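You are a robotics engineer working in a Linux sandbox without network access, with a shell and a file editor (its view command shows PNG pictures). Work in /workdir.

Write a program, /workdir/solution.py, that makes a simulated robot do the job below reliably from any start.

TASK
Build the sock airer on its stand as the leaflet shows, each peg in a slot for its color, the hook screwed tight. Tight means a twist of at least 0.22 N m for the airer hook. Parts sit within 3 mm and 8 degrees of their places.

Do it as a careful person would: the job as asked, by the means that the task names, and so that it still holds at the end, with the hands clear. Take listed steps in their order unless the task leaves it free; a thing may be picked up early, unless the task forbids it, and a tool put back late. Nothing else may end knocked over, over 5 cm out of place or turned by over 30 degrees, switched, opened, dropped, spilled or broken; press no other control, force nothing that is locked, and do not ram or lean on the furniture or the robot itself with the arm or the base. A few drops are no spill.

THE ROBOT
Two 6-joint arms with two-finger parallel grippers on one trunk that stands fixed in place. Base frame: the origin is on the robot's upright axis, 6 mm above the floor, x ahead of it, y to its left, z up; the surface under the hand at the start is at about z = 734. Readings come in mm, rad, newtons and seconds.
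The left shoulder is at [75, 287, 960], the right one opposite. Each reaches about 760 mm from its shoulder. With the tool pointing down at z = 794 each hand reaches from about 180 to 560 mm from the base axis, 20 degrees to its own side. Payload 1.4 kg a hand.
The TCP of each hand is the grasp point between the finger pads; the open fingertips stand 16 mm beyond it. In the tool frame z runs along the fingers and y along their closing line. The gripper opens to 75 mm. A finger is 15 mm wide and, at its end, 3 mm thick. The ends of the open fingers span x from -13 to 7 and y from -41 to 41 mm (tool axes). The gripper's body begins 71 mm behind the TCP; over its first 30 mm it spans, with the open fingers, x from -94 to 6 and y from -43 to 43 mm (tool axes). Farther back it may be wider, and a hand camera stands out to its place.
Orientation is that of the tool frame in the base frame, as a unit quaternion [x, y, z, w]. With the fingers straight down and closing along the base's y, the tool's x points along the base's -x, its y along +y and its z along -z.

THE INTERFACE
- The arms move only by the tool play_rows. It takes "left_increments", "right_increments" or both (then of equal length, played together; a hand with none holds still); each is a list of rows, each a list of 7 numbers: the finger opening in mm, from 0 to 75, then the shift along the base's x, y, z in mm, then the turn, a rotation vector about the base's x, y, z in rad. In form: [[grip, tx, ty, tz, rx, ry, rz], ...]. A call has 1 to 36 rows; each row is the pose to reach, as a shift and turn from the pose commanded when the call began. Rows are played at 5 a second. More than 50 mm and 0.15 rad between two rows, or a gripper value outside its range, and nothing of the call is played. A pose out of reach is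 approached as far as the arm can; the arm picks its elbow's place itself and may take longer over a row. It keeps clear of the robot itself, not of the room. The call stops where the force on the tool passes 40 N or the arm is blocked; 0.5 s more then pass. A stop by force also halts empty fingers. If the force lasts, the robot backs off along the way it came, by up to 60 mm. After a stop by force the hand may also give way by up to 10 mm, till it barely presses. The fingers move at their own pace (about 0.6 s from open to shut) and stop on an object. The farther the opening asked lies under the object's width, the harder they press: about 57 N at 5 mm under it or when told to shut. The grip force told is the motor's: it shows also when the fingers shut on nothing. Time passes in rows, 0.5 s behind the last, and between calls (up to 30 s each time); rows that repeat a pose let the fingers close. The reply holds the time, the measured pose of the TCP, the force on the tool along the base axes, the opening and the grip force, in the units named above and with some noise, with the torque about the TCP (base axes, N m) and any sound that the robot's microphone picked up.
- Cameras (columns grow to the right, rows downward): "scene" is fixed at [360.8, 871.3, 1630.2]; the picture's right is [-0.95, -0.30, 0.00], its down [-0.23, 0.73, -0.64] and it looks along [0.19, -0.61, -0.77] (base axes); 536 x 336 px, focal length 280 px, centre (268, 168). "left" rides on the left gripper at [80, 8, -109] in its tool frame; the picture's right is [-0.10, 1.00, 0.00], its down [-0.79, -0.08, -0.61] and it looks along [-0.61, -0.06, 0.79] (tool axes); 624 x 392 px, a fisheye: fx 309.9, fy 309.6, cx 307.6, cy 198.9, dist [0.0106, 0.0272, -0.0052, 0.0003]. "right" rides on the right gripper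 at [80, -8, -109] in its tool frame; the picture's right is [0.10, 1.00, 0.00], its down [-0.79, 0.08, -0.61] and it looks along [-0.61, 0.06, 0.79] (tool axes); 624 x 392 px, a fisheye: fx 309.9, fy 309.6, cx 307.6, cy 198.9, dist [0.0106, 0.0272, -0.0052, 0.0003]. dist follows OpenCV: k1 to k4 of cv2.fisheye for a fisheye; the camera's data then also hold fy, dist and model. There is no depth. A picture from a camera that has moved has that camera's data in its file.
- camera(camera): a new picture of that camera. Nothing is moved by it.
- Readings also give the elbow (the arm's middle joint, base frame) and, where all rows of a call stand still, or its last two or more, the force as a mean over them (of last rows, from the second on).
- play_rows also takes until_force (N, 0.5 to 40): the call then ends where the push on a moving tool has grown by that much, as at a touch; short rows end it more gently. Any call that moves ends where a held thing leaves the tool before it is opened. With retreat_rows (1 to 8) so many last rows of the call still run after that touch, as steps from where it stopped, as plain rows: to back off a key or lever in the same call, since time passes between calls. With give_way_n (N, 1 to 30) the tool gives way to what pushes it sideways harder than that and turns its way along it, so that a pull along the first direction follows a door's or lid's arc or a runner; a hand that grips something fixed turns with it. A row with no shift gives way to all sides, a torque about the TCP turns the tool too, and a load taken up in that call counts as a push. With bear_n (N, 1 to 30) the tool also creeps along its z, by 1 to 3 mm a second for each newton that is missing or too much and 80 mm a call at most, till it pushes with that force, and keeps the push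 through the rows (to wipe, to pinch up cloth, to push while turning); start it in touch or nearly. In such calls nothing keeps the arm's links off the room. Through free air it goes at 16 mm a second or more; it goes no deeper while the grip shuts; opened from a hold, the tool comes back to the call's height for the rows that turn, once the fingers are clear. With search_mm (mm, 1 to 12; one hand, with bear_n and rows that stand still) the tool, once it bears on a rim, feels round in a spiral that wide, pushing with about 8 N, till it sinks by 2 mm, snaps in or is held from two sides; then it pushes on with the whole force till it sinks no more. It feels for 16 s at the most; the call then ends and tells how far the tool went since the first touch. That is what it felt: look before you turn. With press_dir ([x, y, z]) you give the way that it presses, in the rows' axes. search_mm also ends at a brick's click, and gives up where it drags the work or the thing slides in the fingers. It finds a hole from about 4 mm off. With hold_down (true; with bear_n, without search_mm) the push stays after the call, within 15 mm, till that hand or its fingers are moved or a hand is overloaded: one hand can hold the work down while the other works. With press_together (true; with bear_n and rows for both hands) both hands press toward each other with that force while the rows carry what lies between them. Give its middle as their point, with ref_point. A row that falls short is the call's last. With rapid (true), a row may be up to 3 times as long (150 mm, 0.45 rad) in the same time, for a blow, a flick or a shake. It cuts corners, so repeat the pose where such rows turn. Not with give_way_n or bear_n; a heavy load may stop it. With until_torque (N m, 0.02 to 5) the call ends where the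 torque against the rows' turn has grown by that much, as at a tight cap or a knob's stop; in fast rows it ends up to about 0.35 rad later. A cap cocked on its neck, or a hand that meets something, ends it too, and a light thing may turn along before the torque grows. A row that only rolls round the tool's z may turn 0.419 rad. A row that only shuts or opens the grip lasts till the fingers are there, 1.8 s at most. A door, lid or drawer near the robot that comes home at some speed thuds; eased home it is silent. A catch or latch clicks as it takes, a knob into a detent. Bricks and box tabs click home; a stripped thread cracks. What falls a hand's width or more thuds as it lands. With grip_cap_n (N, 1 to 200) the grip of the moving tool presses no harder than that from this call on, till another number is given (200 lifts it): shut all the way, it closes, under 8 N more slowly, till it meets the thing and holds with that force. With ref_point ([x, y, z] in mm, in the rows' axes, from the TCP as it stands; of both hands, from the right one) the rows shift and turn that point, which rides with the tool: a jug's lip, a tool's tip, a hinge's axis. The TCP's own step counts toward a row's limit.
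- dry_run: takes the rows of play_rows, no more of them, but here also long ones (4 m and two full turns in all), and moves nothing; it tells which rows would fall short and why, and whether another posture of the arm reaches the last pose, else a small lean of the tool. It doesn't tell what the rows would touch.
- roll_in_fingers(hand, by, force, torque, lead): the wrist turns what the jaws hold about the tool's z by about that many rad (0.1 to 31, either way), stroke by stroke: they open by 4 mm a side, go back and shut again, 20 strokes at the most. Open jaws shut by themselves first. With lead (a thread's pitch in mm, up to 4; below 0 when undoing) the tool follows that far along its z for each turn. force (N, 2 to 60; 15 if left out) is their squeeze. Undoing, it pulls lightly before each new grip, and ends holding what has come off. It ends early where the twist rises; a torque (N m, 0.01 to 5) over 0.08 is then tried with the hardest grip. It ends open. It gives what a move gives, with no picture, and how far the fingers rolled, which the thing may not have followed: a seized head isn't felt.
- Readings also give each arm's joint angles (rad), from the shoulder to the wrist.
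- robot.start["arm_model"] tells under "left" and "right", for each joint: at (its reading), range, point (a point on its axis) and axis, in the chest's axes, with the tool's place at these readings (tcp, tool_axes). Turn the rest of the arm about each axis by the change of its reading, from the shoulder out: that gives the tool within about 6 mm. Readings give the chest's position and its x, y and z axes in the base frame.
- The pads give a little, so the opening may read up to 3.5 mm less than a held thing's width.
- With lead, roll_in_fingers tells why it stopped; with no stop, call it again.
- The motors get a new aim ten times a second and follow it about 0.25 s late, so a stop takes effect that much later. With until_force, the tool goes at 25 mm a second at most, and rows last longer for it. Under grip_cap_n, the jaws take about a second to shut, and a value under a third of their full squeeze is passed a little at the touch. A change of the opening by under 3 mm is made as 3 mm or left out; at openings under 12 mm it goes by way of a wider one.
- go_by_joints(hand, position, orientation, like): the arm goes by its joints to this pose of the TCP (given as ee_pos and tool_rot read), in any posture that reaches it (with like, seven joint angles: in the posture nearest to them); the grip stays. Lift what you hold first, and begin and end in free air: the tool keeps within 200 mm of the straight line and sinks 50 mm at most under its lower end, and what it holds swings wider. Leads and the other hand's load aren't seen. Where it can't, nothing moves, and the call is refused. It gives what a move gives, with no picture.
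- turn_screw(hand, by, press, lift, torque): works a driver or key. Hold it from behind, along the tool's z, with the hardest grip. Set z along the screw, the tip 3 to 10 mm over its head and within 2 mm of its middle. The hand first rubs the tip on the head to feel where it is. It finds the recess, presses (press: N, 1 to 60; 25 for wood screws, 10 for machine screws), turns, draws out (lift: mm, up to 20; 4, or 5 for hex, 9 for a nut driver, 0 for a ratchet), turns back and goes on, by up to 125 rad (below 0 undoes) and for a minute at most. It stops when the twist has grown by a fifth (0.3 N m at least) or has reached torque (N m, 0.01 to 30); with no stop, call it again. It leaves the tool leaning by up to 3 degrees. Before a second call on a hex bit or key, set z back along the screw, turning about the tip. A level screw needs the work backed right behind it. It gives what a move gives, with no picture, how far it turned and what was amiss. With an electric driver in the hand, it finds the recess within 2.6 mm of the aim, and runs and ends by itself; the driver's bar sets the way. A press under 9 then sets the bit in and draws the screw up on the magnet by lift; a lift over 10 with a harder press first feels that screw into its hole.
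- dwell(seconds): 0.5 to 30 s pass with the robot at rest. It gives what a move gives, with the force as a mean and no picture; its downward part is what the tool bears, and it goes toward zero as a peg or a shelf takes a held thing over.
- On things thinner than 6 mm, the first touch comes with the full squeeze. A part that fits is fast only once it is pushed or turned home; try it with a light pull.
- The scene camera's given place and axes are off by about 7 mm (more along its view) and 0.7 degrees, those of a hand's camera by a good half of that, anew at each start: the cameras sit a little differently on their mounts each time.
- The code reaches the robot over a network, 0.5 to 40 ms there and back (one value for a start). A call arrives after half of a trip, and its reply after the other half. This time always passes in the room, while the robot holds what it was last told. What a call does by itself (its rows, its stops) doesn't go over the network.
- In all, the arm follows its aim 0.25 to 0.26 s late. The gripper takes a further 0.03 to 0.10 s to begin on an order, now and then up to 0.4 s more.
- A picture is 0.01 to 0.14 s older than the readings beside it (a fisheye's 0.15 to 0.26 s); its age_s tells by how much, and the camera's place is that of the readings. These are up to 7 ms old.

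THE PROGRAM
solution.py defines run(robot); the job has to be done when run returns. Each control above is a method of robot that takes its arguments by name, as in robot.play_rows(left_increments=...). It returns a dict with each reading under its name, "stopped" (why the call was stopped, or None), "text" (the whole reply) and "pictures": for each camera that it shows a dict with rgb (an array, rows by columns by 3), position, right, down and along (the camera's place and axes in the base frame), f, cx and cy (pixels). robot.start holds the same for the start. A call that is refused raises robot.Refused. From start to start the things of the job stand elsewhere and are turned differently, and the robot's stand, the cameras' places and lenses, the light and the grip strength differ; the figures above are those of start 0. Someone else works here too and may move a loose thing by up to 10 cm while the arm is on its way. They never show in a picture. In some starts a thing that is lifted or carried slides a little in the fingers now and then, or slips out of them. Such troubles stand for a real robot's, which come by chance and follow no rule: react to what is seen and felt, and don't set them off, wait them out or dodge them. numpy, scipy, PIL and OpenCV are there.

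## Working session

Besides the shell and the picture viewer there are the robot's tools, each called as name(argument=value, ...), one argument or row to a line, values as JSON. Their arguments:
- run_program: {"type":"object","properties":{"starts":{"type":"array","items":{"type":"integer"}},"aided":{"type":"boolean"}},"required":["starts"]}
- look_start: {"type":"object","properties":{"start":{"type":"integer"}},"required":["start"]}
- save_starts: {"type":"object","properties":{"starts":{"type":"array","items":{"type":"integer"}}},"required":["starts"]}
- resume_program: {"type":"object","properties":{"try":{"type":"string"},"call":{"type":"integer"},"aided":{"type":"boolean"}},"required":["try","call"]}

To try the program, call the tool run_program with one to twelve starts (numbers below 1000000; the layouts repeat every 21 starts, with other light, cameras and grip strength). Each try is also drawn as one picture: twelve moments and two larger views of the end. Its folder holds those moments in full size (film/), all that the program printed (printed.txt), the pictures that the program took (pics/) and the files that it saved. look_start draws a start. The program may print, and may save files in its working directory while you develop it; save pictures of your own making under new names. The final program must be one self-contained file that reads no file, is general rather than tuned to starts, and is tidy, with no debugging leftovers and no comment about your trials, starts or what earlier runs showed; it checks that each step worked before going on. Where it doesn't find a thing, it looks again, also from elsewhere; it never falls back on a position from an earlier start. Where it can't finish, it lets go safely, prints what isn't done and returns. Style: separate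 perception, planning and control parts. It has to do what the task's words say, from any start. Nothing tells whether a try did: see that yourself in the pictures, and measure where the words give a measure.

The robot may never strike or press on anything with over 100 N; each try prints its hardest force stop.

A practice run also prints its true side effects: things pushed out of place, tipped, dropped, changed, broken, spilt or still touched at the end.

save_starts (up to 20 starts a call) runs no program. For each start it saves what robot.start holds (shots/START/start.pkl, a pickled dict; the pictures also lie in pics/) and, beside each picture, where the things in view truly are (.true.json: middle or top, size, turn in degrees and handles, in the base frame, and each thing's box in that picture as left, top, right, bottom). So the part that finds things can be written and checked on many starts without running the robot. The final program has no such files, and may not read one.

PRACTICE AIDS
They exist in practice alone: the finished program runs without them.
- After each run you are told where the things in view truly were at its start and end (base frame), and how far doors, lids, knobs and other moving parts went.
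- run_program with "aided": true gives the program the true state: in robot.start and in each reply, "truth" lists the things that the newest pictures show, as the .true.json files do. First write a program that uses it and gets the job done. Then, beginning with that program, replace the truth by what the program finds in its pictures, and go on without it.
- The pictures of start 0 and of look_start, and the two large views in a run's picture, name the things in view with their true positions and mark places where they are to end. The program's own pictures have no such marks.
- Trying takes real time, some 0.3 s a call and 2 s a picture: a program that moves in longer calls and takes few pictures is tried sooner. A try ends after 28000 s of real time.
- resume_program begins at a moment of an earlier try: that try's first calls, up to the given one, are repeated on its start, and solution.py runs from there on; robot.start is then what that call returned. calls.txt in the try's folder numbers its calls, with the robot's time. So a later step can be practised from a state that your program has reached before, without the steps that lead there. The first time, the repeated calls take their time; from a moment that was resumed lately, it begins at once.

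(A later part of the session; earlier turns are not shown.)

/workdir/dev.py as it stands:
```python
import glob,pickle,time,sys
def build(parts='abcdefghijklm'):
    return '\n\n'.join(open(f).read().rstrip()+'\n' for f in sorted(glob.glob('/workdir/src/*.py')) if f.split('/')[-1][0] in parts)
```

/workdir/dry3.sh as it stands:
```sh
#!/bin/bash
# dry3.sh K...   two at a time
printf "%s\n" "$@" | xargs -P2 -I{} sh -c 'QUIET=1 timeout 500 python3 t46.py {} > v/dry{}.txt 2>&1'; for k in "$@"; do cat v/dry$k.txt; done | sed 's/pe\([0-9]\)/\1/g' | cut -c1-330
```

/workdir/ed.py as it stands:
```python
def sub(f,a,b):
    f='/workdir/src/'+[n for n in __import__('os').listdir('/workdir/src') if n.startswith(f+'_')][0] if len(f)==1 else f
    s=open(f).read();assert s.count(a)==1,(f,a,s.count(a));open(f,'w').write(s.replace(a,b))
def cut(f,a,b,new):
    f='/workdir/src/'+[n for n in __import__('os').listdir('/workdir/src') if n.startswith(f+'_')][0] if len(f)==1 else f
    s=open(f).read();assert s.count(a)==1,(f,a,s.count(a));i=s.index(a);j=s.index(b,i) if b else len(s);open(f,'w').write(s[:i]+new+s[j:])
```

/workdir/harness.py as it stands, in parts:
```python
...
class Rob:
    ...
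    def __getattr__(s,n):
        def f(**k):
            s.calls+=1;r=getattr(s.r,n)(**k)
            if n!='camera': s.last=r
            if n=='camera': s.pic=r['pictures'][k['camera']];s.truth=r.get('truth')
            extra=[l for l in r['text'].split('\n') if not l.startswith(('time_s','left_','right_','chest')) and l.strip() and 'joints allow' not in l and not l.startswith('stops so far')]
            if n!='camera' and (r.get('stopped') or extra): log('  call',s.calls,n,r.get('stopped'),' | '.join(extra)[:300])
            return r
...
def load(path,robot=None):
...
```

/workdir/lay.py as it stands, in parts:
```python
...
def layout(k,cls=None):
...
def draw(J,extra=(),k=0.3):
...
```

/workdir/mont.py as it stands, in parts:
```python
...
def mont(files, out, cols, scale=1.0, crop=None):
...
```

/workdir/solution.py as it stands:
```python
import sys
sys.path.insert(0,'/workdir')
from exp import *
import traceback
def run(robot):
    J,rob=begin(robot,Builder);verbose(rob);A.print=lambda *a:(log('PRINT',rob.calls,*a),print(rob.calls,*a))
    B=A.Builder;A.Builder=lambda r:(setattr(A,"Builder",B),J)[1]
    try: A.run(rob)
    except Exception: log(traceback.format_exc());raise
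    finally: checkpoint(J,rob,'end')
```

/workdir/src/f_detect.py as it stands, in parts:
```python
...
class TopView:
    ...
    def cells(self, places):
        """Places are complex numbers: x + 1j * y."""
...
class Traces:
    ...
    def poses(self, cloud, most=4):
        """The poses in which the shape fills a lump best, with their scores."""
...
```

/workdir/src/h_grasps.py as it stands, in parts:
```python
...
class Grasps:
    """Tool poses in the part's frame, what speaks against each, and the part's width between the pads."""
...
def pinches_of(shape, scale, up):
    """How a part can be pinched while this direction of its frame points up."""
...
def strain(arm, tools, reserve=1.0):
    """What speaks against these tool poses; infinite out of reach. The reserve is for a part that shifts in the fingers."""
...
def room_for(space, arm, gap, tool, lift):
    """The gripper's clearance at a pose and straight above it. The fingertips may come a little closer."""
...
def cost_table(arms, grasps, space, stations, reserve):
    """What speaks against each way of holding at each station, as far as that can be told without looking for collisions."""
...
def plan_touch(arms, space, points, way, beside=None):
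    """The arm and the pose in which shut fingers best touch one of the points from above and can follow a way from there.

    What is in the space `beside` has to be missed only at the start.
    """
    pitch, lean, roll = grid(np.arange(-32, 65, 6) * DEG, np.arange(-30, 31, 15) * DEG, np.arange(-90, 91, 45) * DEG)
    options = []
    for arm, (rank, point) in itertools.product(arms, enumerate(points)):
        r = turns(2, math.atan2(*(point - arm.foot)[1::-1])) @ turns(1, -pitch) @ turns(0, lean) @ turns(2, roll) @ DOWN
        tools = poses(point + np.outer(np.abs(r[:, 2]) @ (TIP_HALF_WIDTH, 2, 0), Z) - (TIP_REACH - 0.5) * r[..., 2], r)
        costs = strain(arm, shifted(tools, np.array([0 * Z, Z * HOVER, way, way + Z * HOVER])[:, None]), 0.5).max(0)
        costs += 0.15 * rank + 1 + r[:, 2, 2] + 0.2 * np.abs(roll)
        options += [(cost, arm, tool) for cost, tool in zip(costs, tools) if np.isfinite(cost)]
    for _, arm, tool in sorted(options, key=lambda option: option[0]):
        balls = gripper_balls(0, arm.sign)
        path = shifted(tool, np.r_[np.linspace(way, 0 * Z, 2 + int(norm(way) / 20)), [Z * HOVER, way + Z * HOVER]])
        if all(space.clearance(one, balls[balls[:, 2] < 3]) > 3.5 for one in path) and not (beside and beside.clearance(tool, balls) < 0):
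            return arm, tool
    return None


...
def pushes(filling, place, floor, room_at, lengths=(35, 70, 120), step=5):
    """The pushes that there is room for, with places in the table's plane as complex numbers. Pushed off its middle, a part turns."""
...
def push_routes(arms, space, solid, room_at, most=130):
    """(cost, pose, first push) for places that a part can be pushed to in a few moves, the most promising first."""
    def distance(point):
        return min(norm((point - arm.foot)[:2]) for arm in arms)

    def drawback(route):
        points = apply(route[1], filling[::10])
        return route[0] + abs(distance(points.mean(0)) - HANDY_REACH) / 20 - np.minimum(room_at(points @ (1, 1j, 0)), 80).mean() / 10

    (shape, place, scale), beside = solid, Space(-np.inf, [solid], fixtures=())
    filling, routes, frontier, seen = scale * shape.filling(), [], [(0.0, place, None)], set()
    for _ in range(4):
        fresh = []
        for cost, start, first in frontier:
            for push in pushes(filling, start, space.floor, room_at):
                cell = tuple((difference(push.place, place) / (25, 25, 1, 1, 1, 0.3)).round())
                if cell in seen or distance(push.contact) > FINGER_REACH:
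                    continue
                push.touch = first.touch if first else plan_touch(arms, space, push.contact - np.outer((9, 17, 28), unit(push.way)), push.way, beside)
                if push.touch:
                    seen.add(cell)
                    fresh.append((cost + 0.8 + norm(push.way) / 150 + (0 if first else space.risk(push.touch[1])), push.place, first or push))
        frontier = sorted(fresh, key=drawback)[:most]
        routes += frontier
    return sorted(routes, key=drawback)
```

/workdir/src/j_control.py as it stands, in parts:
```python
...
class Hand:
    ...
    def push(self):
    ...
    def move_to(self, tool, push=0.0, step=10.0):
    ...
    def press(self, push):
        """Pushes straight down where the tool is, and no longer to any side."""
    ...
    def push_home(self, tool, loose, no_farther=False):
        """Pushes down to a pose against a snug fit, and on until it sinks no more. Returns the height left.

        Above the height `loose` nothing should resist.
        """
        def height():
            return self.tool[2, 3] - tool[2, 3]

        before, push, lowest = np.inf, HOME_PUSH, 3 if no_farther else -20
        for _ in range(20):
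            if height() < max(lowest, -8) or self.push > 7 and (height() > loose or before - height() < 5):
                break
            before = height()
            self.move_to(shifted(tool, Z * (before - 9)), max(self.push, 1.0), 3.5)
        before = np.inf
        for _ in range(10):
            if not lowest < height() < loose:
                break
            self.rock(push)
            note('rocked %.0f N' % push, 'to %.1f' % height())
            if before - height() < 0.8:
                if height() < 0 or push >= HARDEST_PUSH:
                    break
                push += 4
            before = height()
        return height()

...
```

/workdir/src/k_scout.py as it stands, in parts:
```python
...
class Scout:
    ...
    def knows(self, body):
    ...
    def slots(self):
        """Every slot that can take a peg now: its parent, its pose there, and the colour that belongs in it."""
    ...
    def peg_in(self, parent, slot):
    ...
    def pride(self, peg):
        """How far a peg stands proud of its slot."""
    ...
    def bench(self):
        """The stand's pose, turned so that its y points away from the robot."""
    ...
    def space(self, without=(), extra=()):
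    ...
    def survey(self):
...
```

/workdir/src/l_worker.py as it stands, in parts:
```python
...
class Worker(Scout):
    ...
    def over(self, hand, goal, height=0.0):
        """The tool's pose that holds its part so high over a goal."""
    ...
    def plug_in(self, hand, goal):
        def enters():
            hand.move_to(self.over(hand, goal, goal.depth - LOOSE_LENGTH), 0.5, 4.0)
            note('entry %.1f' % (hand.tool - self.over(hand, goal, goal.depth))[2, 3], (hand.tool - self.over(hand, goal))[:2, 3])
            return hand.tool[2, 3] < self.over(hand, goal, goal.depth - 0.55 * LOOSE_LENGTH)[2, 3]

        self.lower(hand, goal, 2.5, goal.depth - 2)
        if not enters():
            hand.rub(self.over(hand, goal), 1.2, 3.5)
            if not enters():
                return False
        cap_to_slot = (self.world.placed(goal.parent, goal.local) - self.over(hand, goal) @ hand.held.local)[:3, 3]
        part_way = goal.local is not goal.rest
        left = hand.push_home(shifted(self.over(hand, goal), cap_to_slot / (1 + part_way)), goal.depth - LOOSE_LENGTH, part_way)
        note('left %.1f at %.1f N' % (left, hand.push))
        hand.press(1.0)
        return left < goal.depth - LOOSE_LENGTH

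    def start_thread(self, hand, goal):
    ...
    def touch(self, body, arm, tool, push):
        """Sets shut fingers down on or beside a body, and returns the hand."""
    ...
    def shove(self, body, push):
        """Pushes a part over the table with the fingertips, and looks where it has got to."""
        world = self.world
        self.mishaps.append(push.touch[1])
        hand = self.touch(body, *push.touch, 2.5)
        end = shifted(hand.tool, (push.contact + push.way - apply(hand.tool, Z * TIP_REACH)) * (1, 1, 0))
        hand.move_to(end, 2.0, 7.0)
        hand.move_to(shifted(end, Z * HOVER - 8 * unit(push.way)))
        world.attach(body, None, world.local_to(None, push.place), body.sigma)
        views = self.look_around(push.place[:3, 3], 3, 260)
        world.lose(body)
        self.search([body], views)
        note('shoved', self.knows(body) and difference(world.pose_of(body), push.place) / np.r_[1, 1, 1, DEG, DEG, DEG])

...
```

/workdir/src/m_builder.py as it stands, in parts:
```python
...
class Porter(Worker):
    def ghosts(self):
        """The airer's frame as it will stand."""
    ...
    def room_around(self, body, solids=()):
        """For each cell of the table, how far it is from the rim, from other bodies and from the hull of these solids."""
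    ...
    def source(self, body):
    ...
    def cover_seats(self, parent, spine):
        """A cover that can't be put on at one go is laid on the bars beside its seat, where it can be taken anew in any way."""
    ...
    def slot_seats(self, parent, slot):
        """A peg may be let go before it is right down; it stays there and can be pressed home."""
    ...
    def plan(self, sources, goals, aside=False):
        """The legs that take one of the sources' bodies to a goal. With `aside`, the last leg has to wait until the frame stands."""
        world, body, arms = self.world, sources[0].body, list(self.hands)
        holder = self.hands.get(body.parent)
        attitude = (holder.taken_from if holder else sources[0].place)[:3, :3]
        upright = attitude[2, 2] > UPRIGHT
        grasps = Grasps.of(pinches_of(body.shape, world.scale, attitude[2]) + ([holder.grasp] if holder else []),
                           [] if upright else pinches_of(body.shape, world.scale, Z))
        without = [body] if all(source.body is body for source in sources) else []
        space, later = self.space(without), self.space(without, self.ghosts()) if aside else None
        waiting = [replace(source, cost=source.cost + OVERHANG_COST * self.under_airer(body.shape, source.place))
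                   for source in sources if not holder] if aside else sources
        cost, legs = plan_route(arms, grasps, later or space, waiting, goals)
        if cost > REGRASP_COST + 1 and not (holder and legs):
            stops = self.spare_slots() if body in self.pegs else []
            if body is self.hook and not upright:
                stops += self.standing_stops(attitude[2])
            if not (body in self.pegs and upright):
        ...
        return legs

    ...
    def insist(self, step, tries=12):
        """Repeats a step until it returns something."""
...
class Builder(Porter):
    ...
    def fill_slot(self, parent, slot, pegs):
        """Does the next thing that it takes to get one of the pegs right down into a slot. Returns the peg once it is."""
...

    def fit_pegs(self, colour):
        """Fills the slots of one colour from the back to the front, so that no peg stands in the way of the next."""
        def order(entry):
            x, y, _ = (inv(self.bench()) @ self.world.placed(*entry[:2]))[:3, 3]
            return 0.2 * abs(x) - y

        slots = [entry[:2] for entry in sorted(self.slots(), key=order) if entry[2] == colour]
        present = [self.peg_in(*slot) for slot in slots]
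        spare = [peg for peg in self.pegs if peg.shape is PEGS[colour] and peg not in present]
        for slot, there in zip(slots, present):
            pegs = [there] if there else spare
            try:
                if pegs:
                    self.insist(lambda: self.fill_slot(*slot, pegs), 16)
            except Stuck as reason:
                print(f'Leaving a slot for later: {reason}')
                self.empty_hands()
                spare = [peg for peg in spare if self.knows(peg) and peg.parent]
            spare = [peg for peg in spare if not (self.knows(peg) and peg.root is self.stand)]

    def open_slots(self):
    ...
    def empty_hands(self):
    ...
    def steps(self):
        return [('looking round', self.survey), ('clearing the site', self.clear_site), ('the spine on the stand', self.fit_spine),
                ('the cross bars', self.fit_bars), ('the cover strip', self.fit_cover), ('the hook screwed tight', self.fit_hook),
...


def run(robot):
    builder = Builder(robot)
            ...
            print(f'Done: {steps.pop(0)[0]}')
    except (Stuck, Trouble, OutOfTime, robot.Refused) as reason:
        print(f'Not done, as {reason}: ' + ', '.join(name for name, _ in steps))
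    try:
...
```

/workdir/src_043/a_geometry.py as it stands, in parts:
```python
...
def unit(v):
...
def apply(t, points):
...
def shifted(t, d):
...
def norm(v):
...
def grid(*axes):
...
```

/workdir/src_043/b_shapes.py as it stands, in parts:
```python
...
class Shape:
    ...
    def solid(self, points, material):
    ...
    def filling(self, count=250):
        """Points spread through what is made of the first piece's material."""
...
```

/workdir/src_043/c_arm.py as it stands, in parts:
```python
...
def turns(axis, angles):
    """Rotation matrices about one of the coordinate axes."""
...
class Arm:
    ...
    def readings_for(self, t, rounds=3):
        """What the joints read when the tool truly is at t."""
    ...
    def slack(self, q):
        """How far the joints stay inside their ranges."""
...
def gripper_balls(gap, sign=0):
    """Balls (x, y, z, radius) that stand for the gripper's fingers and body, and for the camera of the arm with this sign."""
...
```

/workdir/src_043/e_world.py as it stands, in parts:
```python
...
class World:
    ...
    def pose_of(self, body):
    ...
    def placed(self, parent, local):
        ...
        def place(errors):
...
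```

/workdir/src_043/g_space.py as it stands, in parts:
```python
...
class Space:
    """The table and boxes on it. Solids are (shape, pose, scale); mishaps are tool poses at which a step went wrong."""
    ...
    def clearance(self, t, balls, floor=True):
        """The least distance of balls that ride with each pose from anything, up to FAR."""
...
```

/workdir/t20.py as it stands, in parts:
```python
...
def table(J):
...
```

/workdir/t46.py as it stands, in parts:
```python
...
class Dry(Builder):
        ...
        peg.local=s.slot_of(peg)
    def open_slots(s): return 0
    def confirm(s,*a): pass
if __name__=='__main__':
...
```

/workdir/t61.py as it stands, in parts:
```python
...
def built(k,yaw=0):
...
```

View /workdir/v/m.png

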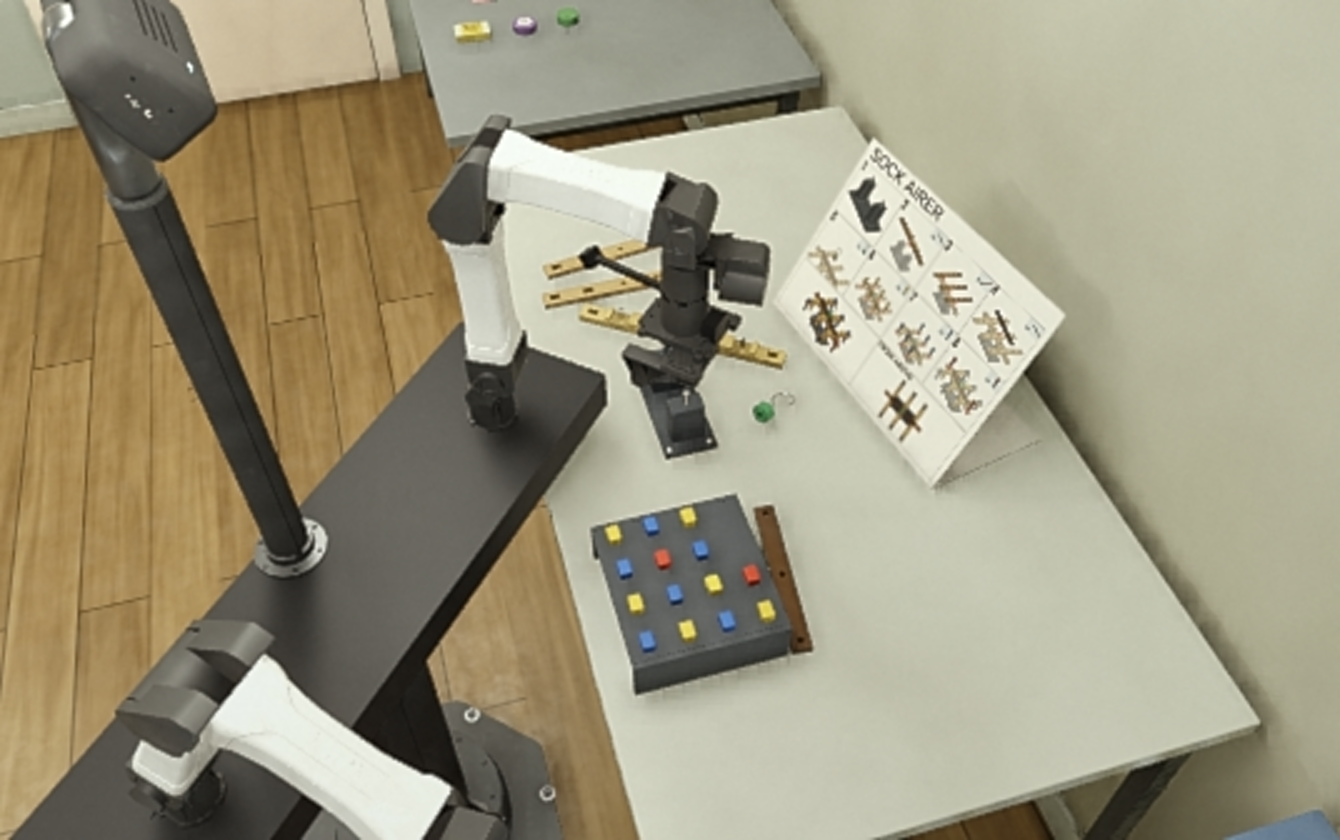

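```bash
cd /workdir && cat > t78.py <<'E'
from t61 import *
import json
c=json.load(open('shots/3/pics/000_scene.json'))
print({k:v for k,v in c.items() if k!='rgb'})
def ray(u,v): return np.array(c['along'])+np.array(c['right'])*((u+.5)/2.5-.5-c['cx'])/c['f']+np.array(c['down'])*((v+.5)/2.5-.5-c['cy'])/c['f']
o=np.array(c['position'])
for z in (852,870,893,900,910):
    print(z,[o+ray(*p)*(z-o[2])/ray(*p)[2] for p in ((606,376),(463,322),(490,420),(290,548))])
J,W=built(3);arms=list(J.hands);print(arms[0].foot,arms[0].shoulder)
G=Grasps.of(pinches_of(PEGS[BLUE],W.scale,Z))
for parent,slot,col in J.slots():
    if not col: continue
    t=W.placed(parent,slot);p=(inv(J.bench())@t)[:3,3]
    seats=J.slot_seats(parent,slot);T=cost_table(arms,G,J.space(),seats,1)
    print(p[:2].round(),t[:3,3],np.isfinite(T).sum(1))
E
python3 t78.py; grep -n "dry_run" *.py | head
```

```text
{'position': [727.3, -533.4, 2038.5], 'right': [0.9009, 0.4339, 0.0], 'down': [0.3246, -0.6739, -0.6636], 'along': [-0.288, 0.5979, -0.7481], 'f': 461.6, 'cx': 268.0, 'cy': 168.0, 'age_s': 0.105}
852 [array([150.6, 451.6, 852. ]), array([-93. , 457.7, 852. ]), array([ 46. , 308.3, 852. ]), array([-66.5,  16.2, 852. ])]
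870 [array([159.3, 436.7, 870. ]), array([-80.6, 442.6, 870. ]), array([ 56.3, 295.5, 870. ]), array([-54.5,   7.9, 870. ])]
893 [array([170.5, 417.6, 893. ]), array([-64.7, 423.4, 893. ]), array([ 69.5, 279.2, 893. ]), array([-39.1,  -2.8, 893. ])]
900 [array([173.9, 411.7, 900. ]), array([-59.8, 417.6, 900. ]), array([ 73.6, 274.2, 900. ]), array([-34.4,  -6. , 900. ])]
910 [array([178.7, 403.4, 910. ]), array([-52.9, 409.2, 910. ]), array([ 79.3, 267.1, 910. ]), array([-27.7, -10.7, 910. ])]
[ 60. 300.   0.] (20.033970986079648+960j)
[-0. 60.] [283.1 546.8 839.2] [64 64 64 65 66 66 64 65 66 66]
[ -0. 115.] [323.5 584.3 839.1] [61 61 61 61 61 61 61 61 61 61]
[100.  60.] [351.2 473.4 839.3] [66 66 66 67 67 67 66 67 67 67]
[100. 115.] [391.6 510.8 839.1] [62 62 62 62 62 62 62 62 62 62]
[-100.   60.] [215.  620.3 839.2] [61 61 61 61 61 61 61 61 61 61]
[-100.  115.] [255.5 657.7 839. ] [57 57 57 57 57 57 57 57 57 57]
[148.  -0.] [339.8 397.2 827.5] [64 64 64 64 65 65 64 64 65 65]
[ -0. -60.] [195.  465.1 839.6] [8 8 8 8 8 9 8 8 8 9]
[   0. -115.] [154.6 427.7 839.7] [0 0 0 0 0 3 0 0 0 3]
[100. -60.] [263.1 391.7 839.7] [42 42 43 44 46 47 43 44 46 47]
[ 100. -115.] [222.7 354.2 839.8] [ 6  6 11 16 19 20 11 16 19 20]
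[-100.  -60.] [126.9 538.6 839.5] [40 40 43 46 48 49 43 46 48 49]
[-100. -115.] [ 86.5 501.1 839.7] [30 30 30 30 30 30 30 30 30 30]
[-148.   -0.] [138.3 614.7 827.3] [58 58 58 58 58 58 58 58 58 58]
```

```bash
cd /workdir && python3 t61.py 16 14 13 0 12; cat lay.py | head -40
```

```text
16 [ 0. 57.] 70 8 l44^34 | 6 l44^34 | 8 l44^34 | 13 l44^34 | 8 l44^34 | 6 l44^34
16 [  0. 110.] 30 18 l56^34 | 15 l56^34 | 12 l56^34 | 11 l56^34 | 15 l56^34 | 17 l56^34
14 [ 0. 61.] 66 9 l44^34 | 7 l44^34 | 7 l44^34 | 14 l44^34 | 7 l44^34 | 7 l44^34
14 [  0. 118.] 40 11 l52^34 | 8 l52^34 | 4 l52^34 | 4 l52^34 | 9 l52^34 | 12 l52^34
13 [-0. 57.] 100 9 l44^34 | 6 l44^34 | 7 l44^34 | 13 l44^34 | 7 l44^34 | 6 l44^34
13 [ -0. 108.] 40 19 l56^34 | 17 l56^34 | 13 l56^34 | 13 l56^34 | 15 l56^34 | 17 l56^34
0 [ 0. 60.] 80 16 l36^34 | 13 l36^34 | 13 l36^34 | 17 l36^34 | 13 l36^34 | 13 l36^34
0 [  0. 114.] 50 17 l48^34 | 12 l48^34 | 8 l52^34 | 8 l52^34 | 12 l52^34 | 17 l48^34
12 [ 0. 58.] 100 23 l28^34 | 19 l28^34 | 18 l28^34 | 21 l28^34 | 18 l28^34 | 19 l28^34
12 [  0. 111.] 80 22 l44^34 | 17 l48^34 | 13 l36^34 | 13 l36^34 | 16 l52^34 | 21 l48^34
from dbg import *
def survey_dir(k): return sorted(glob.glob(f'/workdir/runs/00[89]_start{k}')+glob.glob(f'/workdir/runs/010_start{k}'))[-1]
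def layout(k,cls=None):
    f=f'/workdir/v/start{k}.pkl'
    if not os.path.exists(f): pickle.dump(pickle.load(open(survey_dir(k)+'/log.pkl','rb'))[0],open(f,'wb'))
    class R: start=pickle.load(open(f,'rb'));Refused=ZeroDivisionError
    J=(cls or Scout)(R);W=J.world;x,cov,bs=pickle.load(open(f'/workdir/v/w{k}.pkl','rb'))
    if k in(9,17):
        bs=list(bs);i=[n for n,_ in bs].index('spine');a,b=bs[i][1],bs[i+3][1];bs[i]=('spine',b);bs[i+3]=('bar',shifted(a,a[:3,0]*np.sign(a[0,0])*30))
    X0=W.x.copy();X0[W.SCALE],X0[W.HEIGHT]=x[84:86];W.set_state(X0);pegs=iter(J.pegs);bars=iter(J.bars)
    for name,local in bs:
        b=next(pegs) if name=='peg' else next(bars) if name=='bar' else getattr(J,name)
        W.attach(b,J.rack if name=='peg' else None,local,ON_TABLE)
    h=pickle.load(open(f'/workdir/v/hook{k}.pkl','rb'));c=apply(h,Z*8)
    yaw={8:-83*DEG,16:165*DEG}.get(k,math.atan2(h[1,2],h[0,2]))
    W.attach(J.hook,None,resting(HOOK,W.scale,rot(Z*yaw)@lying(HOOK,70*DEG),c[:2]),ROLLED_ABOUT)
    return J,W
def draw(J,extra=(),k=0.3):
    W=J.world;im=np.full((int(1000*k),int(1600*k),3),255,np.uint8)
    P=lambda p:np.c_[(950-p[:,1])*k,(950-p[:,0])*k]
    for a in W.arms.values():
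        for r in (500,600,690): cv2.circle(im,tuple(P(a.foot[None])[0].astype(int)),int(r*k),(225,225,225),1)
    for sh,t,s in [W.solid(b) for b in W.bodies]:
        for piece,m in zip(sh.pieces,sh.material): cv2.fillConvexPoly(im,cv2.convexHull((8*P(apply(t,piece*s))).astype(np.int32)),tuple((COLOURS[m][::-1]*230).tolist()),cv2.LINE_AA,3)
    for sh,t,s in extra:
        cv2.polylines(im,[cv2.convexHull((8*P(apply(t,np.vstack(sh.pieces)*s))).astype(np.int32))],True,(200,0,200),1,cv2.LINE_AA,3)
    return im
def ghosts(J):
    W=J.world;sp=W.placed(J.stand,pose((0,0,75)))
    return [(SPINE,sp,W.scale)]+[(BAR,sp@W.sized(flat_pose((x,0,14),math.pi/2)),W.scale) for x in(-100,0,100)]+[(COVER,sp@W.sized(pose((0,0,26))),W.scale)]
if __name__=='__main__':
    ims=[]
    for k in range(21):
        J,W=layout(k);im=draw(J,ghosts(J),0.25);cv2.putText(im,'%d s%.2f'%(k,W.scale),(3,14),0,0.5,(0,0,0),1);ims.append(im[20:230])
    mont(ims,'v/m.png',4)
```

```bash
cd /workdir && python3 - <<'E'
from ed import *
sub('t46.py',"    def open_slots(s): return 0\n","    def open_slots(s): return sum(not s.peg_in(p,l) or s.pride(s.peg_in(p,l))>2.5 for p,l,c in s.slots() if c)\n")
E
./dry3.sh 16 18
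```

```text
Leaving a slot for later: no hand gets the peg to its place
16 56s PUSHho(6,34)r53 lho44_ PUSHco(34,-6)r44 | lsp16_ rsp48 | lcr32 lcr40 lcr48 | rco48 | lho44T100 screw l48/120 | l40 r48 r49 r12R l64 r33 | l56^3.1Pl52 r11R l52^2.8Pl52 r57^3.1Pr58 r45 r20 r58x | r53 r20R l48x | r7R l48^3.1Pl47 |
18 38s lho52_ rcr48_ | lsp16 | lcr16 lcr16 rcr16_ lcr16 | rco48NOWAY | lho24T175 screw l12/191 | l24 l39 l36 r40 l55 r15 | l36^2.3Pl34 l32 l45 r29 l47 r11 | r24 r16R l20 | |
```

```bash
cd /workdir && cat t75.py; python3 t46.py 14 2>&1 | cut -c1-250 | head -20; python3 - <<'E'
from t20 import *
ims=[]
for k in (14,5,11,16,18,3):
    J,W=layout(k);im=draw(J,ghosts(J),0.5);cv2.putText(im,'%d'%k,(3,44),0,0.8,(0,0,0),1);ims.append(im[20:460])
mont(ims,'v/m.png',2)
E
```

```text
from t46 import *
A.note=lambda *a:None
ims=[]
for k in map(int,sys.argv[1:]):
    J,W=layout(k,Dry);table(J);h=J.hook;t=W.pose_of(h)
    P=pinches_of(HOOK,W.scale,t[2,:3]);print(k,t[:3,3],'axis',t[:3,2].round(2),'up',t[2,:3].round(2),len(P),'face',sum(p[2]<23 for p in P),'stand',W.pose_of(J.stand)[:3,3])
    sp=J.space([h])
    for arm in J.hands:
        T=np.array([t@p[0] for p in P]);s=np.maximum(strain(arm,T),strain(arm,shifted(T,Z*22)))
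        print('  ',arm.side,[(int(P[i][2]),int(np.degrees(np.arccos(-T[i][2,2]))),round(float(room_for(sp,arm,P[i][2]+12,T[i],22)))) for i in np.flatnonzero(np.isfinite(s))][:30])
    im=cv2.imread(glob.glob(f'shots/{k}/pics/*scene.png')[0]);ims.append(im[10:260,90:490])
mont(ims,'v/m.png',2,2)
route hook inf []
route hook 15.0 [('left', '48', 'w30', array([-3.7, 10.1, 17.8]), array([456.2, 576.2, 740.9]), np.float64(1.0703388322065304)), ('left', '32', 'w30', array([-7. ,  0. , 19.3]), array([576.6,  85.1, 860.3]), 2.1)]
push [ 741.  -107.3  738.8] [-5.4 34.6  0. ] right
route hook inf []
route hook 14.9 [('left', '48', 'w30', array([-3.7, 10.1, 17.8]), array([456.2, 576.2, 740.9]), np.float64(1.033765549781951)), ('left', '32', 'w30', array([-7. ,  0. , 19.3]), array([576.6,  85.1, 860.3]), 2.1)]
push [738.5 -76.6 738.8] [-8.8 33.9  0. ] right
route hook inf []
route hook 17.3 [('left', '48', 'w30', array([-3.7, 10.1, 17.8]), array([456.2, 576.2, 740.9]), np.float64(0.9882733777475461)), ('left', '32', 'w30', array([-7. ,  0. , 19.3]), array([576.6,  85.1, 860.3]), 2.1)]
push [729.7 -40.7 738.8] [-12.9  68.8   0. ] right
route hook inf []
route cross bar 1.4 [('left', '16', 'w29', array([46.6,  0. , 18.6]), array([577.2, 187.4, 829.6]), 0.0)]
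route cross bar 1.4 [('left', '32', 'w29', array([36.3,  0. , 18.3]), array([577.2, 187.4, 829.6]), 0.0)]
route cross bar 1.8 [('left', '48', 'w29', array([54.9,  0. , 16.8]), array([577.2, 187.4, 829.6]), 0.0)]
route cover strip 7.3 [('right', '48', 'w29', array([39.9,  0. , 16.8]), array([520.2,  85.5, 842.1]), 6.0)]
route hook inf []
route cross bar 1.4 [('left', '16', 'w29', array([46.6,  0. , 18.6]), array([577.2, 187.4, 829.6]), 0.0)]
route cross bar 1.4 [('left', '32', 'w29', array([36.3,  0. , 18.3]), array([577.2, 187.4, 829.6]), 0.0)]
route cross bar 1.8 [('left', '48', 'w29', array([54.9,  0. , 16.8]), array([577.2, 187.4, 829.6]), 0.0)]
route cover strip 7.3 [('right', '48', 'w29', array([39.9,  0. , 16.8]), array([520.2,  85.5, 842.1]), 6.0)]
route spine 3.1 [('left', '48', 'w29', array([-84.8,   0. ,  16.8]), array([576.4,  85.1, 815.3]), 0.0)]
```

View /workdir/v/m.png

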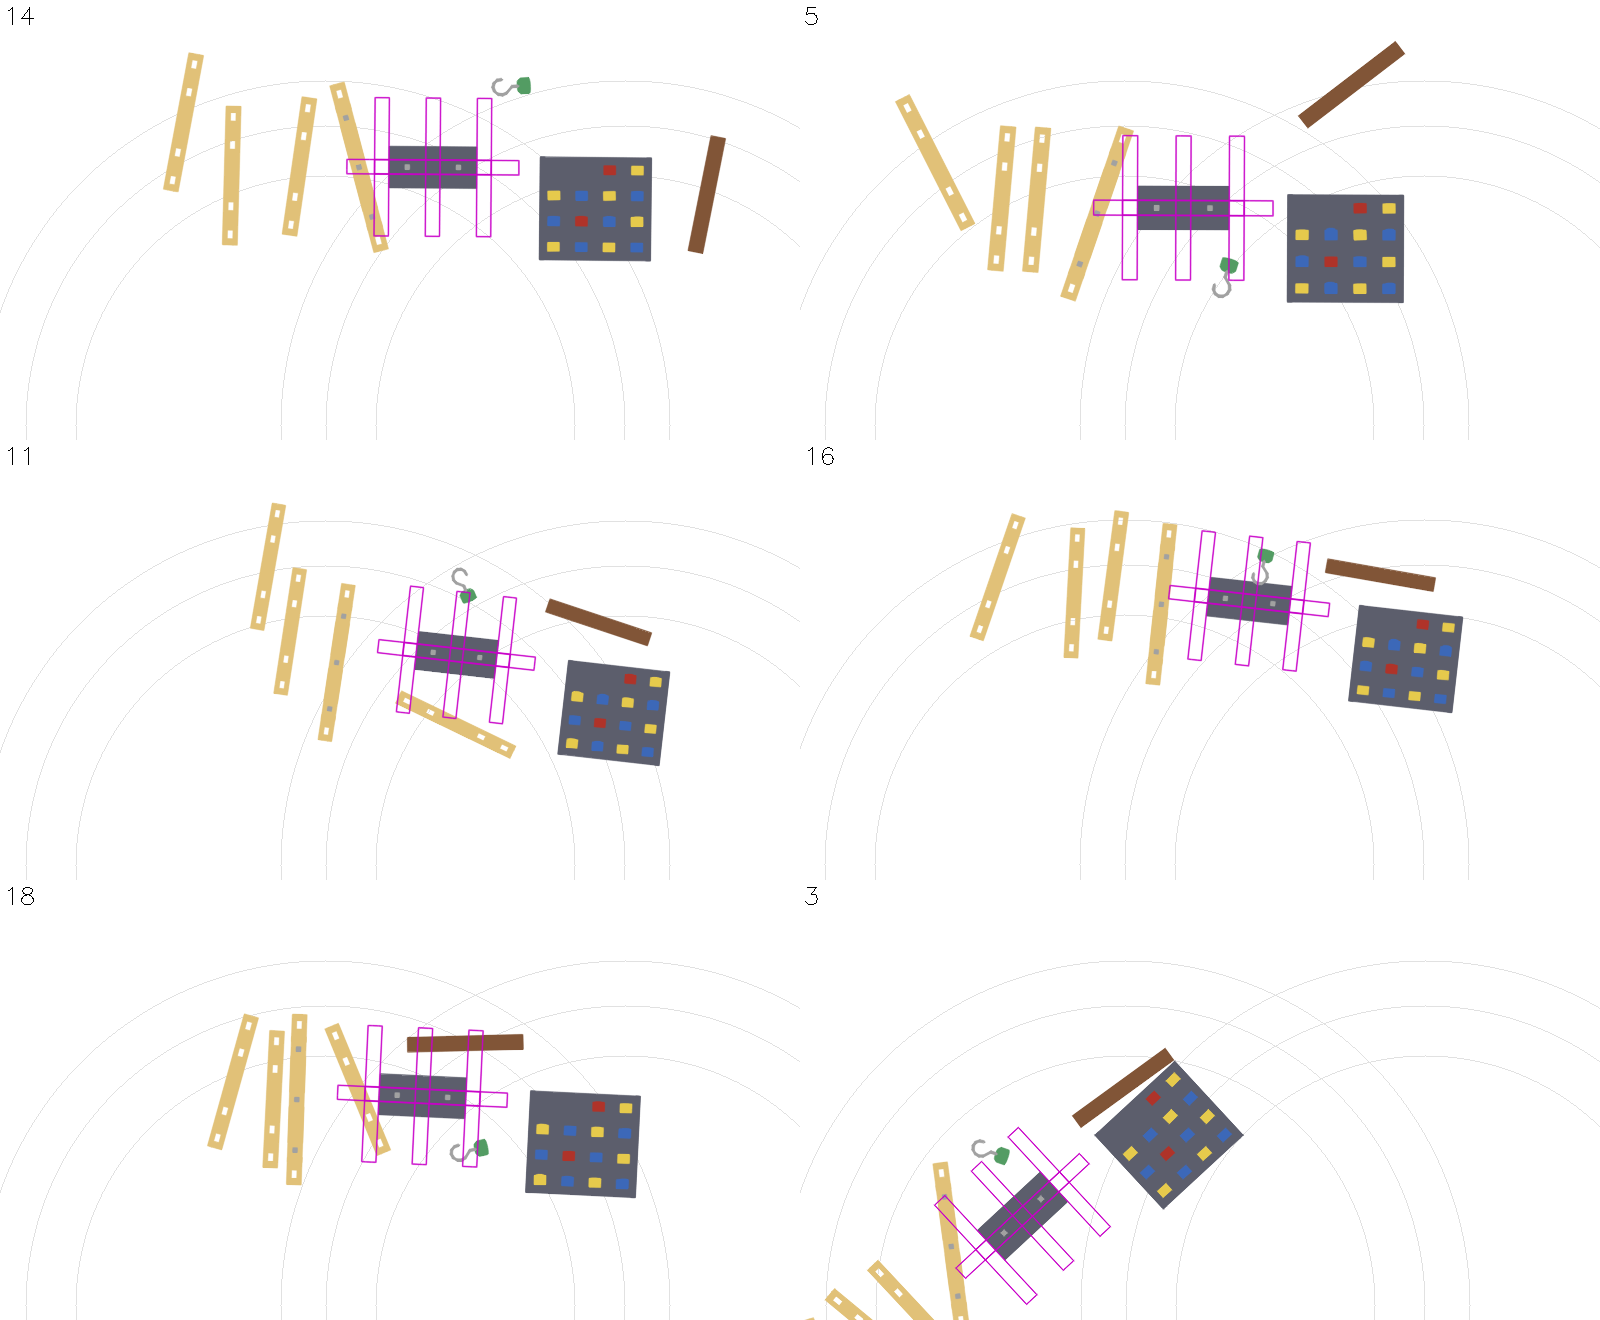

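```bash
cd /workdir && cat > t79.py <<'E'
from t46 import *
A.note=lambda *a:None
k=int(sys.argv[1]);J,W=layout(k,Dry);table(J);h=J.hook;t=W.pose_of(h);print(t[:3,3],t[:3,2].round(2))
P=pinches_of(HOOK,W.scale,t[2,:3]);sp=J.space([h])
np.set_printoptions(precision=2)
for arm in J.hands:
    T=np.array([t@p[0] for p in P]);q=arm.readings_for(T)
    for i in np.argsort(-q[:,2])[:7]: print(arm.side,int(P[i][2]),int(np.degrees(np.arccos(-T[i][2,2]))),'x.z %.2f'%T[i][2,0],q[i],'slack %.2f'%arm.slack(q[i]),'room %.1f'%room_for(sp,arm,P[i][2]+12,T[i],22))
print(arm.low,arm.high,arm.links,arm.to_wrist)
print(sorted(set((int(p[2]),int(np.degrees(np.arccos(-(t@p[0])[2,2]))*np.sign((t@p[0])[2,0]))) for p in P if p[2]<23)))
E
python3 t79.py 14
```

```text
[ 740.2 -106.6  756.7] [-0.1  1.  -0.2]
left 21 64 x.z 0.89 [ 0.68  1.98 -0.16  0.3   2.16 -2.62] slack -0.56 room -31.0
left 21 60 x.z 0.85 [ 0.67  1.95 -0.17  0.41  2.12 -2.59] slack -0.53 room -23.6
left 21 56 x.z 0.82 [ 0.67  1.93 -0.19  0.51  2.08 -2.56] slack -0.50 room -16.1
left 21 52 x.z 0.78 [ 0.66  1.92 -0.22  0.61  2.03 -2.53] slack -0.47 room -8.5
left 21 64 x.z -0.89 [ 0.62  1.87 -0.23  0.46  2.11  0.49] slack -0.43 room -15.8
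left 21 48 x.z 0.73 [ 0.65  1.91 -0.26  0.72  1.98 -2.51] slack -0.46 room -0.8
left 21 60 x.z -0.85 [ 0.61  1.88 -0.3   0.59  2.07  0.51] slack -0.50 room -5.2
right 21 64 x.z 0.89 [ 0.38  1.39  1.14 -0.49  1.93  3.13] slack -1.07 room -31.0
right 21 60 x.z 0.85 [ 0.39  1.37  1.12 -0.36  1.93 -3.13] slack -1.07 room -23.6
right 21 56 x.z 0.82 [ 0.39  1.35  1.08 -0.23  1.93 -3.1 ] slack -1.04 room -16.1
right 21 52 x.z 0.78 [ 0.39  1.34  1.02 -0.09  1.93 -3.07] slack -1.02 room -8.5
right 21 48 x.z 0.73 [ 0.39  1.35  0.93  0.07  1.92 -3.05] slack -0.99 room -0.8
right 21 64 x.z -0.89 [ 0.39  1.35  0.87 -0.17  1.93 -0.01] slack 0.67 room -12.7
right 21 44 x.z 0.68 [ 0.39  1.38  0.81  0.23  1.91 -3.02] slack -0.97 room 1.7
[-2.58 -1.54  0.2  -1.54  0.03 -2.06] [3.02 2.06 3.05 1.54 3.11 2.06] [ -0.01+263.97j -60.05+245.j     0.06 +74.04j] [ -43.98   -0.01 -166.32]
[(21, -64), (21, -60), (21, -56), (21, -52), (21, -48), (21, -44), (21, -41), (21, -37), (21, -33), (21, -29), (21, -25), (21, -22), (21, -18), (21, -15), (21, -12), (21, -10), (21, 10), (21, 12), (21, 15), (21, 18), (21, 22), (21, 25), (21, 29), (21, 33), (21, 37), (21, 41), (21, 44), (21, 48), (21, 52), (21, 56), (21, 60), (21, 64)]
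```

```bash
cd /workdir && cat > t79.py <<'E'
from t46 import *
A.note=lambda *a:None
k=int(sys.argv[1]);J,W=layout(k,Dry);table(J);h=J.hook;t0=W.pose_of(h);print(t0[:3,3],t0[:3,2].round(2))
P=pinches_of(HOOK,W.scale,t0[2,:3]);sp=J.space([h]);bare=Space(W.table,[])
np.set_printoptions(precision=2)
arm=list(J.hands)[1]
for dy in (0,20,35):
    t=shifted(t0,Y*dy);print(dy)
    T=np.array([t@p[0] for p in P]);q=arm.readings_for(T)
    for i in np.flatnonzero(arm.slack(q)>0): print(arm.side,int(P[i][2]),int(np.degrees(np.arccos(-T[i][2,2]))),'elbow %.2f'%q[i][2],'room %.1f'%room_for(sp,arm,P[i][2]+12,T[i],22),'bare %.1f'%room_for(bare,arm,P[i][2]+12,T[i],22))
E
python3 t79.py 14
```

```text
[ 740.2 -106.6  756.7] [-0.1  1.  -0.2]
0
right 21 64 elbow 0.87 room -12.7 bare -12.7
right 21 60 elbow 0.71 room -6.5 bare -2.0
right 21 56 elbow 0.42 room -4.6 bare 8.6
20
right 21 64 elbow 0.76 room -12.7 bare -12.7
right 21 60 elbow 0.55 room -2.0 bare -2.0
35
right 21 64 elbow 0.65 room -12.7 bare -12.7
right 21 60 elbow 0.24 room -2.0 bare -2.0
```

```bash
cd /workdir && python3 - <<'E'
from ed import *
sub('h',"""                push.touch = first.touch if first else plan_touch(arms, space, push.contact - np.outer((9, 17, 28), unit(push.way)), push.way, beside)
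""","""                starts = [push.contact + Z * up - back * unit(push.way) for up in heights for back in (9, 17, 28)]
                push.touch = first.touch if first else plan_touch(arms, space, starts, push.way, beside)
""")
sub('h',"""    for _ in range(4):
        fresh = []""","""    heights = (0, 1.1 * scale * KNOB_RADIUS) if shape is HOOK and place[2, 2] < UPRIGHT else (0,)
    for _ in range(4):
        fresh = []""")
sub('l',"""        hand = self.touch(body, *push.touch, 2.5)
        end = shifted(hand.tool, (push.contact + push.way - apply(hand.tool, Z * TIP_REACH)) * (1, 1, 0))
        hand.move_to(end, 2.0, 7.0)""","""        on_table = apply(push.touch[1], Z * TIP_REACH)[2] < world.table + 10
        hand = self.touch(body, *push.touch, 2.5 * on_table)
        end = shifted(hand.tool, (push.contact + push.way - apply(hand.tool, Z * TIP_REACH)) * (1, 1, 0))
        hand.move_to(end, 2.0 * on_table, 7.0)""")
E
./dry3.sh 14 11 5 16
```

```text
14 121s PUSHho(-5,34)r52 PUSHho(-8,33)r53 PUSHho(6,-34)r59 PUSHho(-7,34)r53 PUSHho(-16,67)r59 PUSHho(-6,34)l53 PUSHho(-33,-9)l59 lho45_ | lsp48 | lcr32 lcr32 lcr48 | rco48^6.0 lco32 | lho44T100 screw l44/132 | l56^3.1Pl34 l36 r22R r48 r45 r33 r20xR l36 | l56^3.1Pl46 r60^3.1Pr64 r11R l48^2.5Pl52 r40 r24 r63x | l68x r38x | |
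11 44s rho40_ rcr16_ | lsp16 | lcr24 lcr24 lcr32 | rco24 | rho44T135 screw l12/191 | l28 l47 r28 r22 r16 r45x | l41 r37 l49^2.5Pl34 r15 r15 r33 | r16 r15R l32 | |
5 35s lho52_ PUSHco(-60,-103)r53 rco48_ | lsp8 | lcr16 lcr16 lcr40 | rco48 | lho8T175 screw l12/191 | l25 l31 l25 l46 r35 r16R l20 | l33^3.1Pl34 l35 l46 l19 r23 l32 | r41 r17R l16 | |
Leaving a slot for later: no hand gets the peg to its place
16 58s PUSHho(6,34)r53 lho44_ PUSHco(34,-6)r44 | lsp16_ rsp48 | lcr32 lcr40 lcr48 | rco48 | lho44T100 screw l48/120 | l40 r48 r49 r12R l64 r33 | l56^3.1Pl52 r11R l52^2.8Pl52 r57^3.1Pr58 r45 r20 r58x | r53 r20R l48x | r7R l48^3.1Pl47 |
```

```bash
cd /workdir && cat > t80.py <<'E'
from t46 import *
A.note=lambda *a:None
k=int(sys.argv[1]);J,W=layout(k,Dry);table(J);h=J.hook;t0=W.pose_of(h)
sp=J.space([h]);room=J.room_around(h);beside=Space(-np.inf,[W.solid(h)],fixtures=())
arm=list(J.hands)[1]
pitch, lean, roll = grid(np.arange(-32, 77, 6) * DEG, np.arange(-30, 31, 15) * DEG, np.arange(-90, 91, 22.5) * DEG)
for p in pushes(W.scale*HOOK.filling(),t0,W.table,lambda z:room[J.top.cells(z)]):
    if norm(p.way)>36 or p.way[0]>-20: continue
    for up in (17,24):
      for back in (5,9,17,28):
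        point=p.contact+Z*up-back*unit(p.way)
        r = turns(2, math.atan2(*(point - arm.foot)[1::-1])) @ turns(1, -pitch) @ turns(0, lean) @ turns(2, roll) @ DOWN
        tools = poses(point + np.outer(np.abs(r[:, 2]) @ (TIP_HALF_WIDTH, 2, 0), Z) - (TIP_REACH - 0.5) * r[..., 2], r)
        c=strain(arm,tools,0.5);ok=np.flatnonzero(np.isfinite(c));b=gripper_balls(0,arm.sign)
        a=sp.clearance(tools[ok],b[b[:,2]<3]);a2=sp.clearance(shifted(tools[ok],p.way),b[b[:,2]<3]);s=beside.clearance(tools[ok],b)
        i=np.argmax(np.minimum(np.minimum(a,a2)-3.5,s)) if len(ok) else None
        print(p.way[:2],up,back,len(ok),*(() if i is None else ('%.0f %.0f %.0f'%(a[i],a2[i],s[i]),np.degrees([pitch[ok[i]],lean[ok[i]],roll[ok[i]]]))))
E
python3 t80.py 14
```

```text
[-34.6  -5.4] 17 5 132 19 10 -5 [58.  30.  67.5]
[-34.6  -5.4] 17 9 119 19 13 -4 [58.  30.  67.5]
[-34.6  -5.4] 17 17 89 11 7 -2 [64.  30.  67.5]
[-34.6  -5.4] 17 28 58 17 2 -4 [58. 15. 90.]
[-34.6  -5.4] 24 5 132 26 10 -1 [ 52. -15. -90.]
[-34.6  -5.4] 24 9 121 26 16 1 [58.  30.  67.5]
[-34.6  -5.4] 24 17 97 30 12 3 [ 52. -15. -90.]
[-34.6  -5.4] 24 28 60 24 9 3 [ 58. -15. -90.]
```

```bash
cd /workdir && python3 - <<'E'
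from ed import *
sub('h',"1.1 * scale * KNOB_RADIUS","1.25 * scale * KNOB_RADIUS")
sub('h',"beside.clearance(tool, balls) < 0)","beside.clearance(tool, balls) < -2.5)")
E
./dry3.sh 14 3 7 10; python3 - <<'E'
from t46 import *
import t46
A.note=lambda *a:None
J,W=layout(18,Dry);table(J);J.out=[];J.rng=np.random.default_rng(18)
for n,s in J.steps()[1:4]: s()
A.note=print
J.plan([J.source(J.cover)],J.cover_seats(J.spine,np.eye(4)))
J,W=layout(18,Dry);table(J);J.plan([J.source(J.cover)],J.cover_seats(J.stand,SPINE_SEAT),True)
E
```

```text
14 95s PUSHho(-5,34)r52 PUSHho(-8,33)r53 PUSHho(-68,-12)r59 PUSHho(-117,-25)r42 lho40_ | lsp48 | lcr32 lcr32 lcr48 | rco48^6.0 lco32 | lho44T100 screw l44/132 | l56^3.1Pl34 l36 r22R r48 r45 r33 r20xR l36 | l56^3.1Pl46 r60^3.1Pr64 r11R l48^2.5Pl52 r40 r24 r63x | l68x r38x | |
3 42s lho12_ lho40_ PUSHcr(34,-114)l36 lco32_ | lsp16 | lcr16 lcr16 lcr16 | lco24 | lho4T175 screw l12/191 | l20 l19 l16 l1^3.1Pl30 l4 l20 | l16 l20 l19 l16^3.1NOPRESS l17 l13 | l17 l17 | |
7 39s lho52_ PUSHco(-31,-16)r34 lco48_ | lsp0 | lcr16 lcr16 lcr16 | lco8 | lho4T175 screw l12/191 | l23 l43 l35 l55 r27 r14R l24 | l36 l28 l45 r36 r16 r58x | r48 r12R l24 | |
10 37s lho36_ PUSHco(-29,18)r31 | lsp16 | lcr16 lcr16 lcr32 | rco48 | lho4T175 screw l12/191 | l24 l19 l28 l45 l39 r16R l20 | l36 l28 l37 l20 r24 l29 | r33 r18R l12 | |
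route cover strip 2.6 [('right', '48', 'w28', array([-66.2,   0. ,  16.8]), array([478.4, 106. , 843.4]), 0.0)]
route cover strip 8.1 [('right', '48', 'w28', array([-66.2,   0. ,  16.8]), array([478.4, 106. , 843.4]), 0.0)]
```

```bash
cd /workdir && python3 - <<'E'
from ed import *
sub('m',"source.cost + OVERHANG_COST * self.under_airer","source.cost + 3 * OVERHANG_COST * self.under_airer")
sub('l',"""        left = hand.push_home(shifted(self.over(hand, goal), cap_to_slot / (1 + part_way)), goal.depth - LOOSE_LENGTH, part_way)
        note('left %.1f at %.1f N' % (left, hand.push))
        hand.press(1.0)
        return left < goal.depth - LOOSE_LENGTH
""","""        home = shifted(self.over(hand, goal), cap_to_slot / (1 + part_way))
        try:
            hand.push_home(home, goal.depth - LOOSE_LENGTH, part_way)
            note('left %.1f at %.1f N' % ((hand.tool - home)[2, 3], hand.push))
        except Trouble:
            if not hand.held:
                raise
        hand.press(1.0)
        return (hand.tool - home)[2, 3] < goal.depth - LOOSE_LENGTH
""")
sub('j',"""and on until it sinks no more. Returns the height left.

        Above the height `loose` nothing should resist.
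        \"\"\"""","""and on until it sinks no more. Above the height `loose` nothing should resist.\"\"\"""")
sub('j',"""            before = height()
        return height()
""","""            before = height()
""")
cut('m',"    def fit_pegs(self, colour):","    def open_slots",'''    def fit_pegs(self, colour):
        """Fills the slots of one colour from the back to the front, so that no peg stands in the way of the next."""
        def order(entry):
            x, y, _ = (inv(self.bench()) @ self.world.placed(*entry[:2]))[:3, 3]
            return 0.2 * abs(x) - y

        slots = [entry[:2] for entry in sorted(self.slots(), key=order) if entry[2] == colour]
        spare = [peg for peg in self.pegs if peg.shape is PEGS[colour]]
        for slot in 2 * slots:
            spare = [peg for peg in spare if not any(self.peg_in(*one) is peg for one in slots)]
            pegs = [self.peg_in(*slot)] if self.peg_in(*slot) else spare
            try:
                if pegs:
                    self.insist(lambda: self.fill_slot(*slot, pegs), 16)
            except Stuck as reason:
                print(f'Leaving a slot for later: {reason}')
                self.empty_hands()
                spare = [peg for peg in spare if self.knows(peg) and peg.parent is self.rack]

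''')
sub('m',"('looking round', self.survey), ","('looking round', lambda: self.insist(lambda: self.survey() or True, 3)),\n                ")
sub('m',"    except (Stuck, Trouble, OutOfTime, robot.Refused) as reason:\n","    except Exception as reason:  # whatever it is, the hands still have to let go and clear\n        note(__import__('traceback').format_exc())\n")
sub('harness.py',"s.calls+=1;r=getattr","s.calls+=1\n            if s.calls>3000: raise SystemExit('too many calls')\n            r=getattr")
E
cat > mk.py <<'E'
"""builds the self-contained solution.py"""
import dev,re,ast
s=dev.build()
s=''.join(l for l in s.splitlines(True) if not re.match(r'\s*note\(',l))
assert 'note(' not in s;ast.parse(s)
open('solution.py','w').write(s);print(len(s.splitlines()),'lines')
E
./dry3.sh 18 16; cp -r src src_044
```

```text
18 31s lho52_ rcr48_ rco48_ | lsp16 | lcr16 lcr16 rcr24_ lcr16 | rco40 | lho24T175 screw l12/191 | l24 l39 l36 r40 l55 r15 | l36^2.3Pl34 l32 l45 r29 l47 r11 | r24 r16R l20 | |
Leaving a slot for later: no hand gets the peg to its place
Leaving a slot for later: no hand gets the peg to its place
16 56s PUSHho(6,34)r59 lho44_ PUSHco(34,-6)r44 | lsp16_ rsp48 | lcr32 lcr40 lcr48 | rco48 | lho44T100 screw l48/120 | l40 r48 r49 r12R l64 r33 | l56^3.1Pl52 r11R l52^2.8Pl52 r57^3.1Pr58 r45 r20 r58x | r53 r20R l48x | r7R l48^3.1Pl47 |
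```

```bash
cd /workdir && python3 - <<'E'
from ed import *
sub('m',"for slot in 2 * slots:","for slot in slots:")
E
rm -r src_044; cp -r src src_044; df -h /workdir | tail -1; du -sh runs
```

```text
/dev/vda        252G   13G   69G  16% /
11G	runs
```

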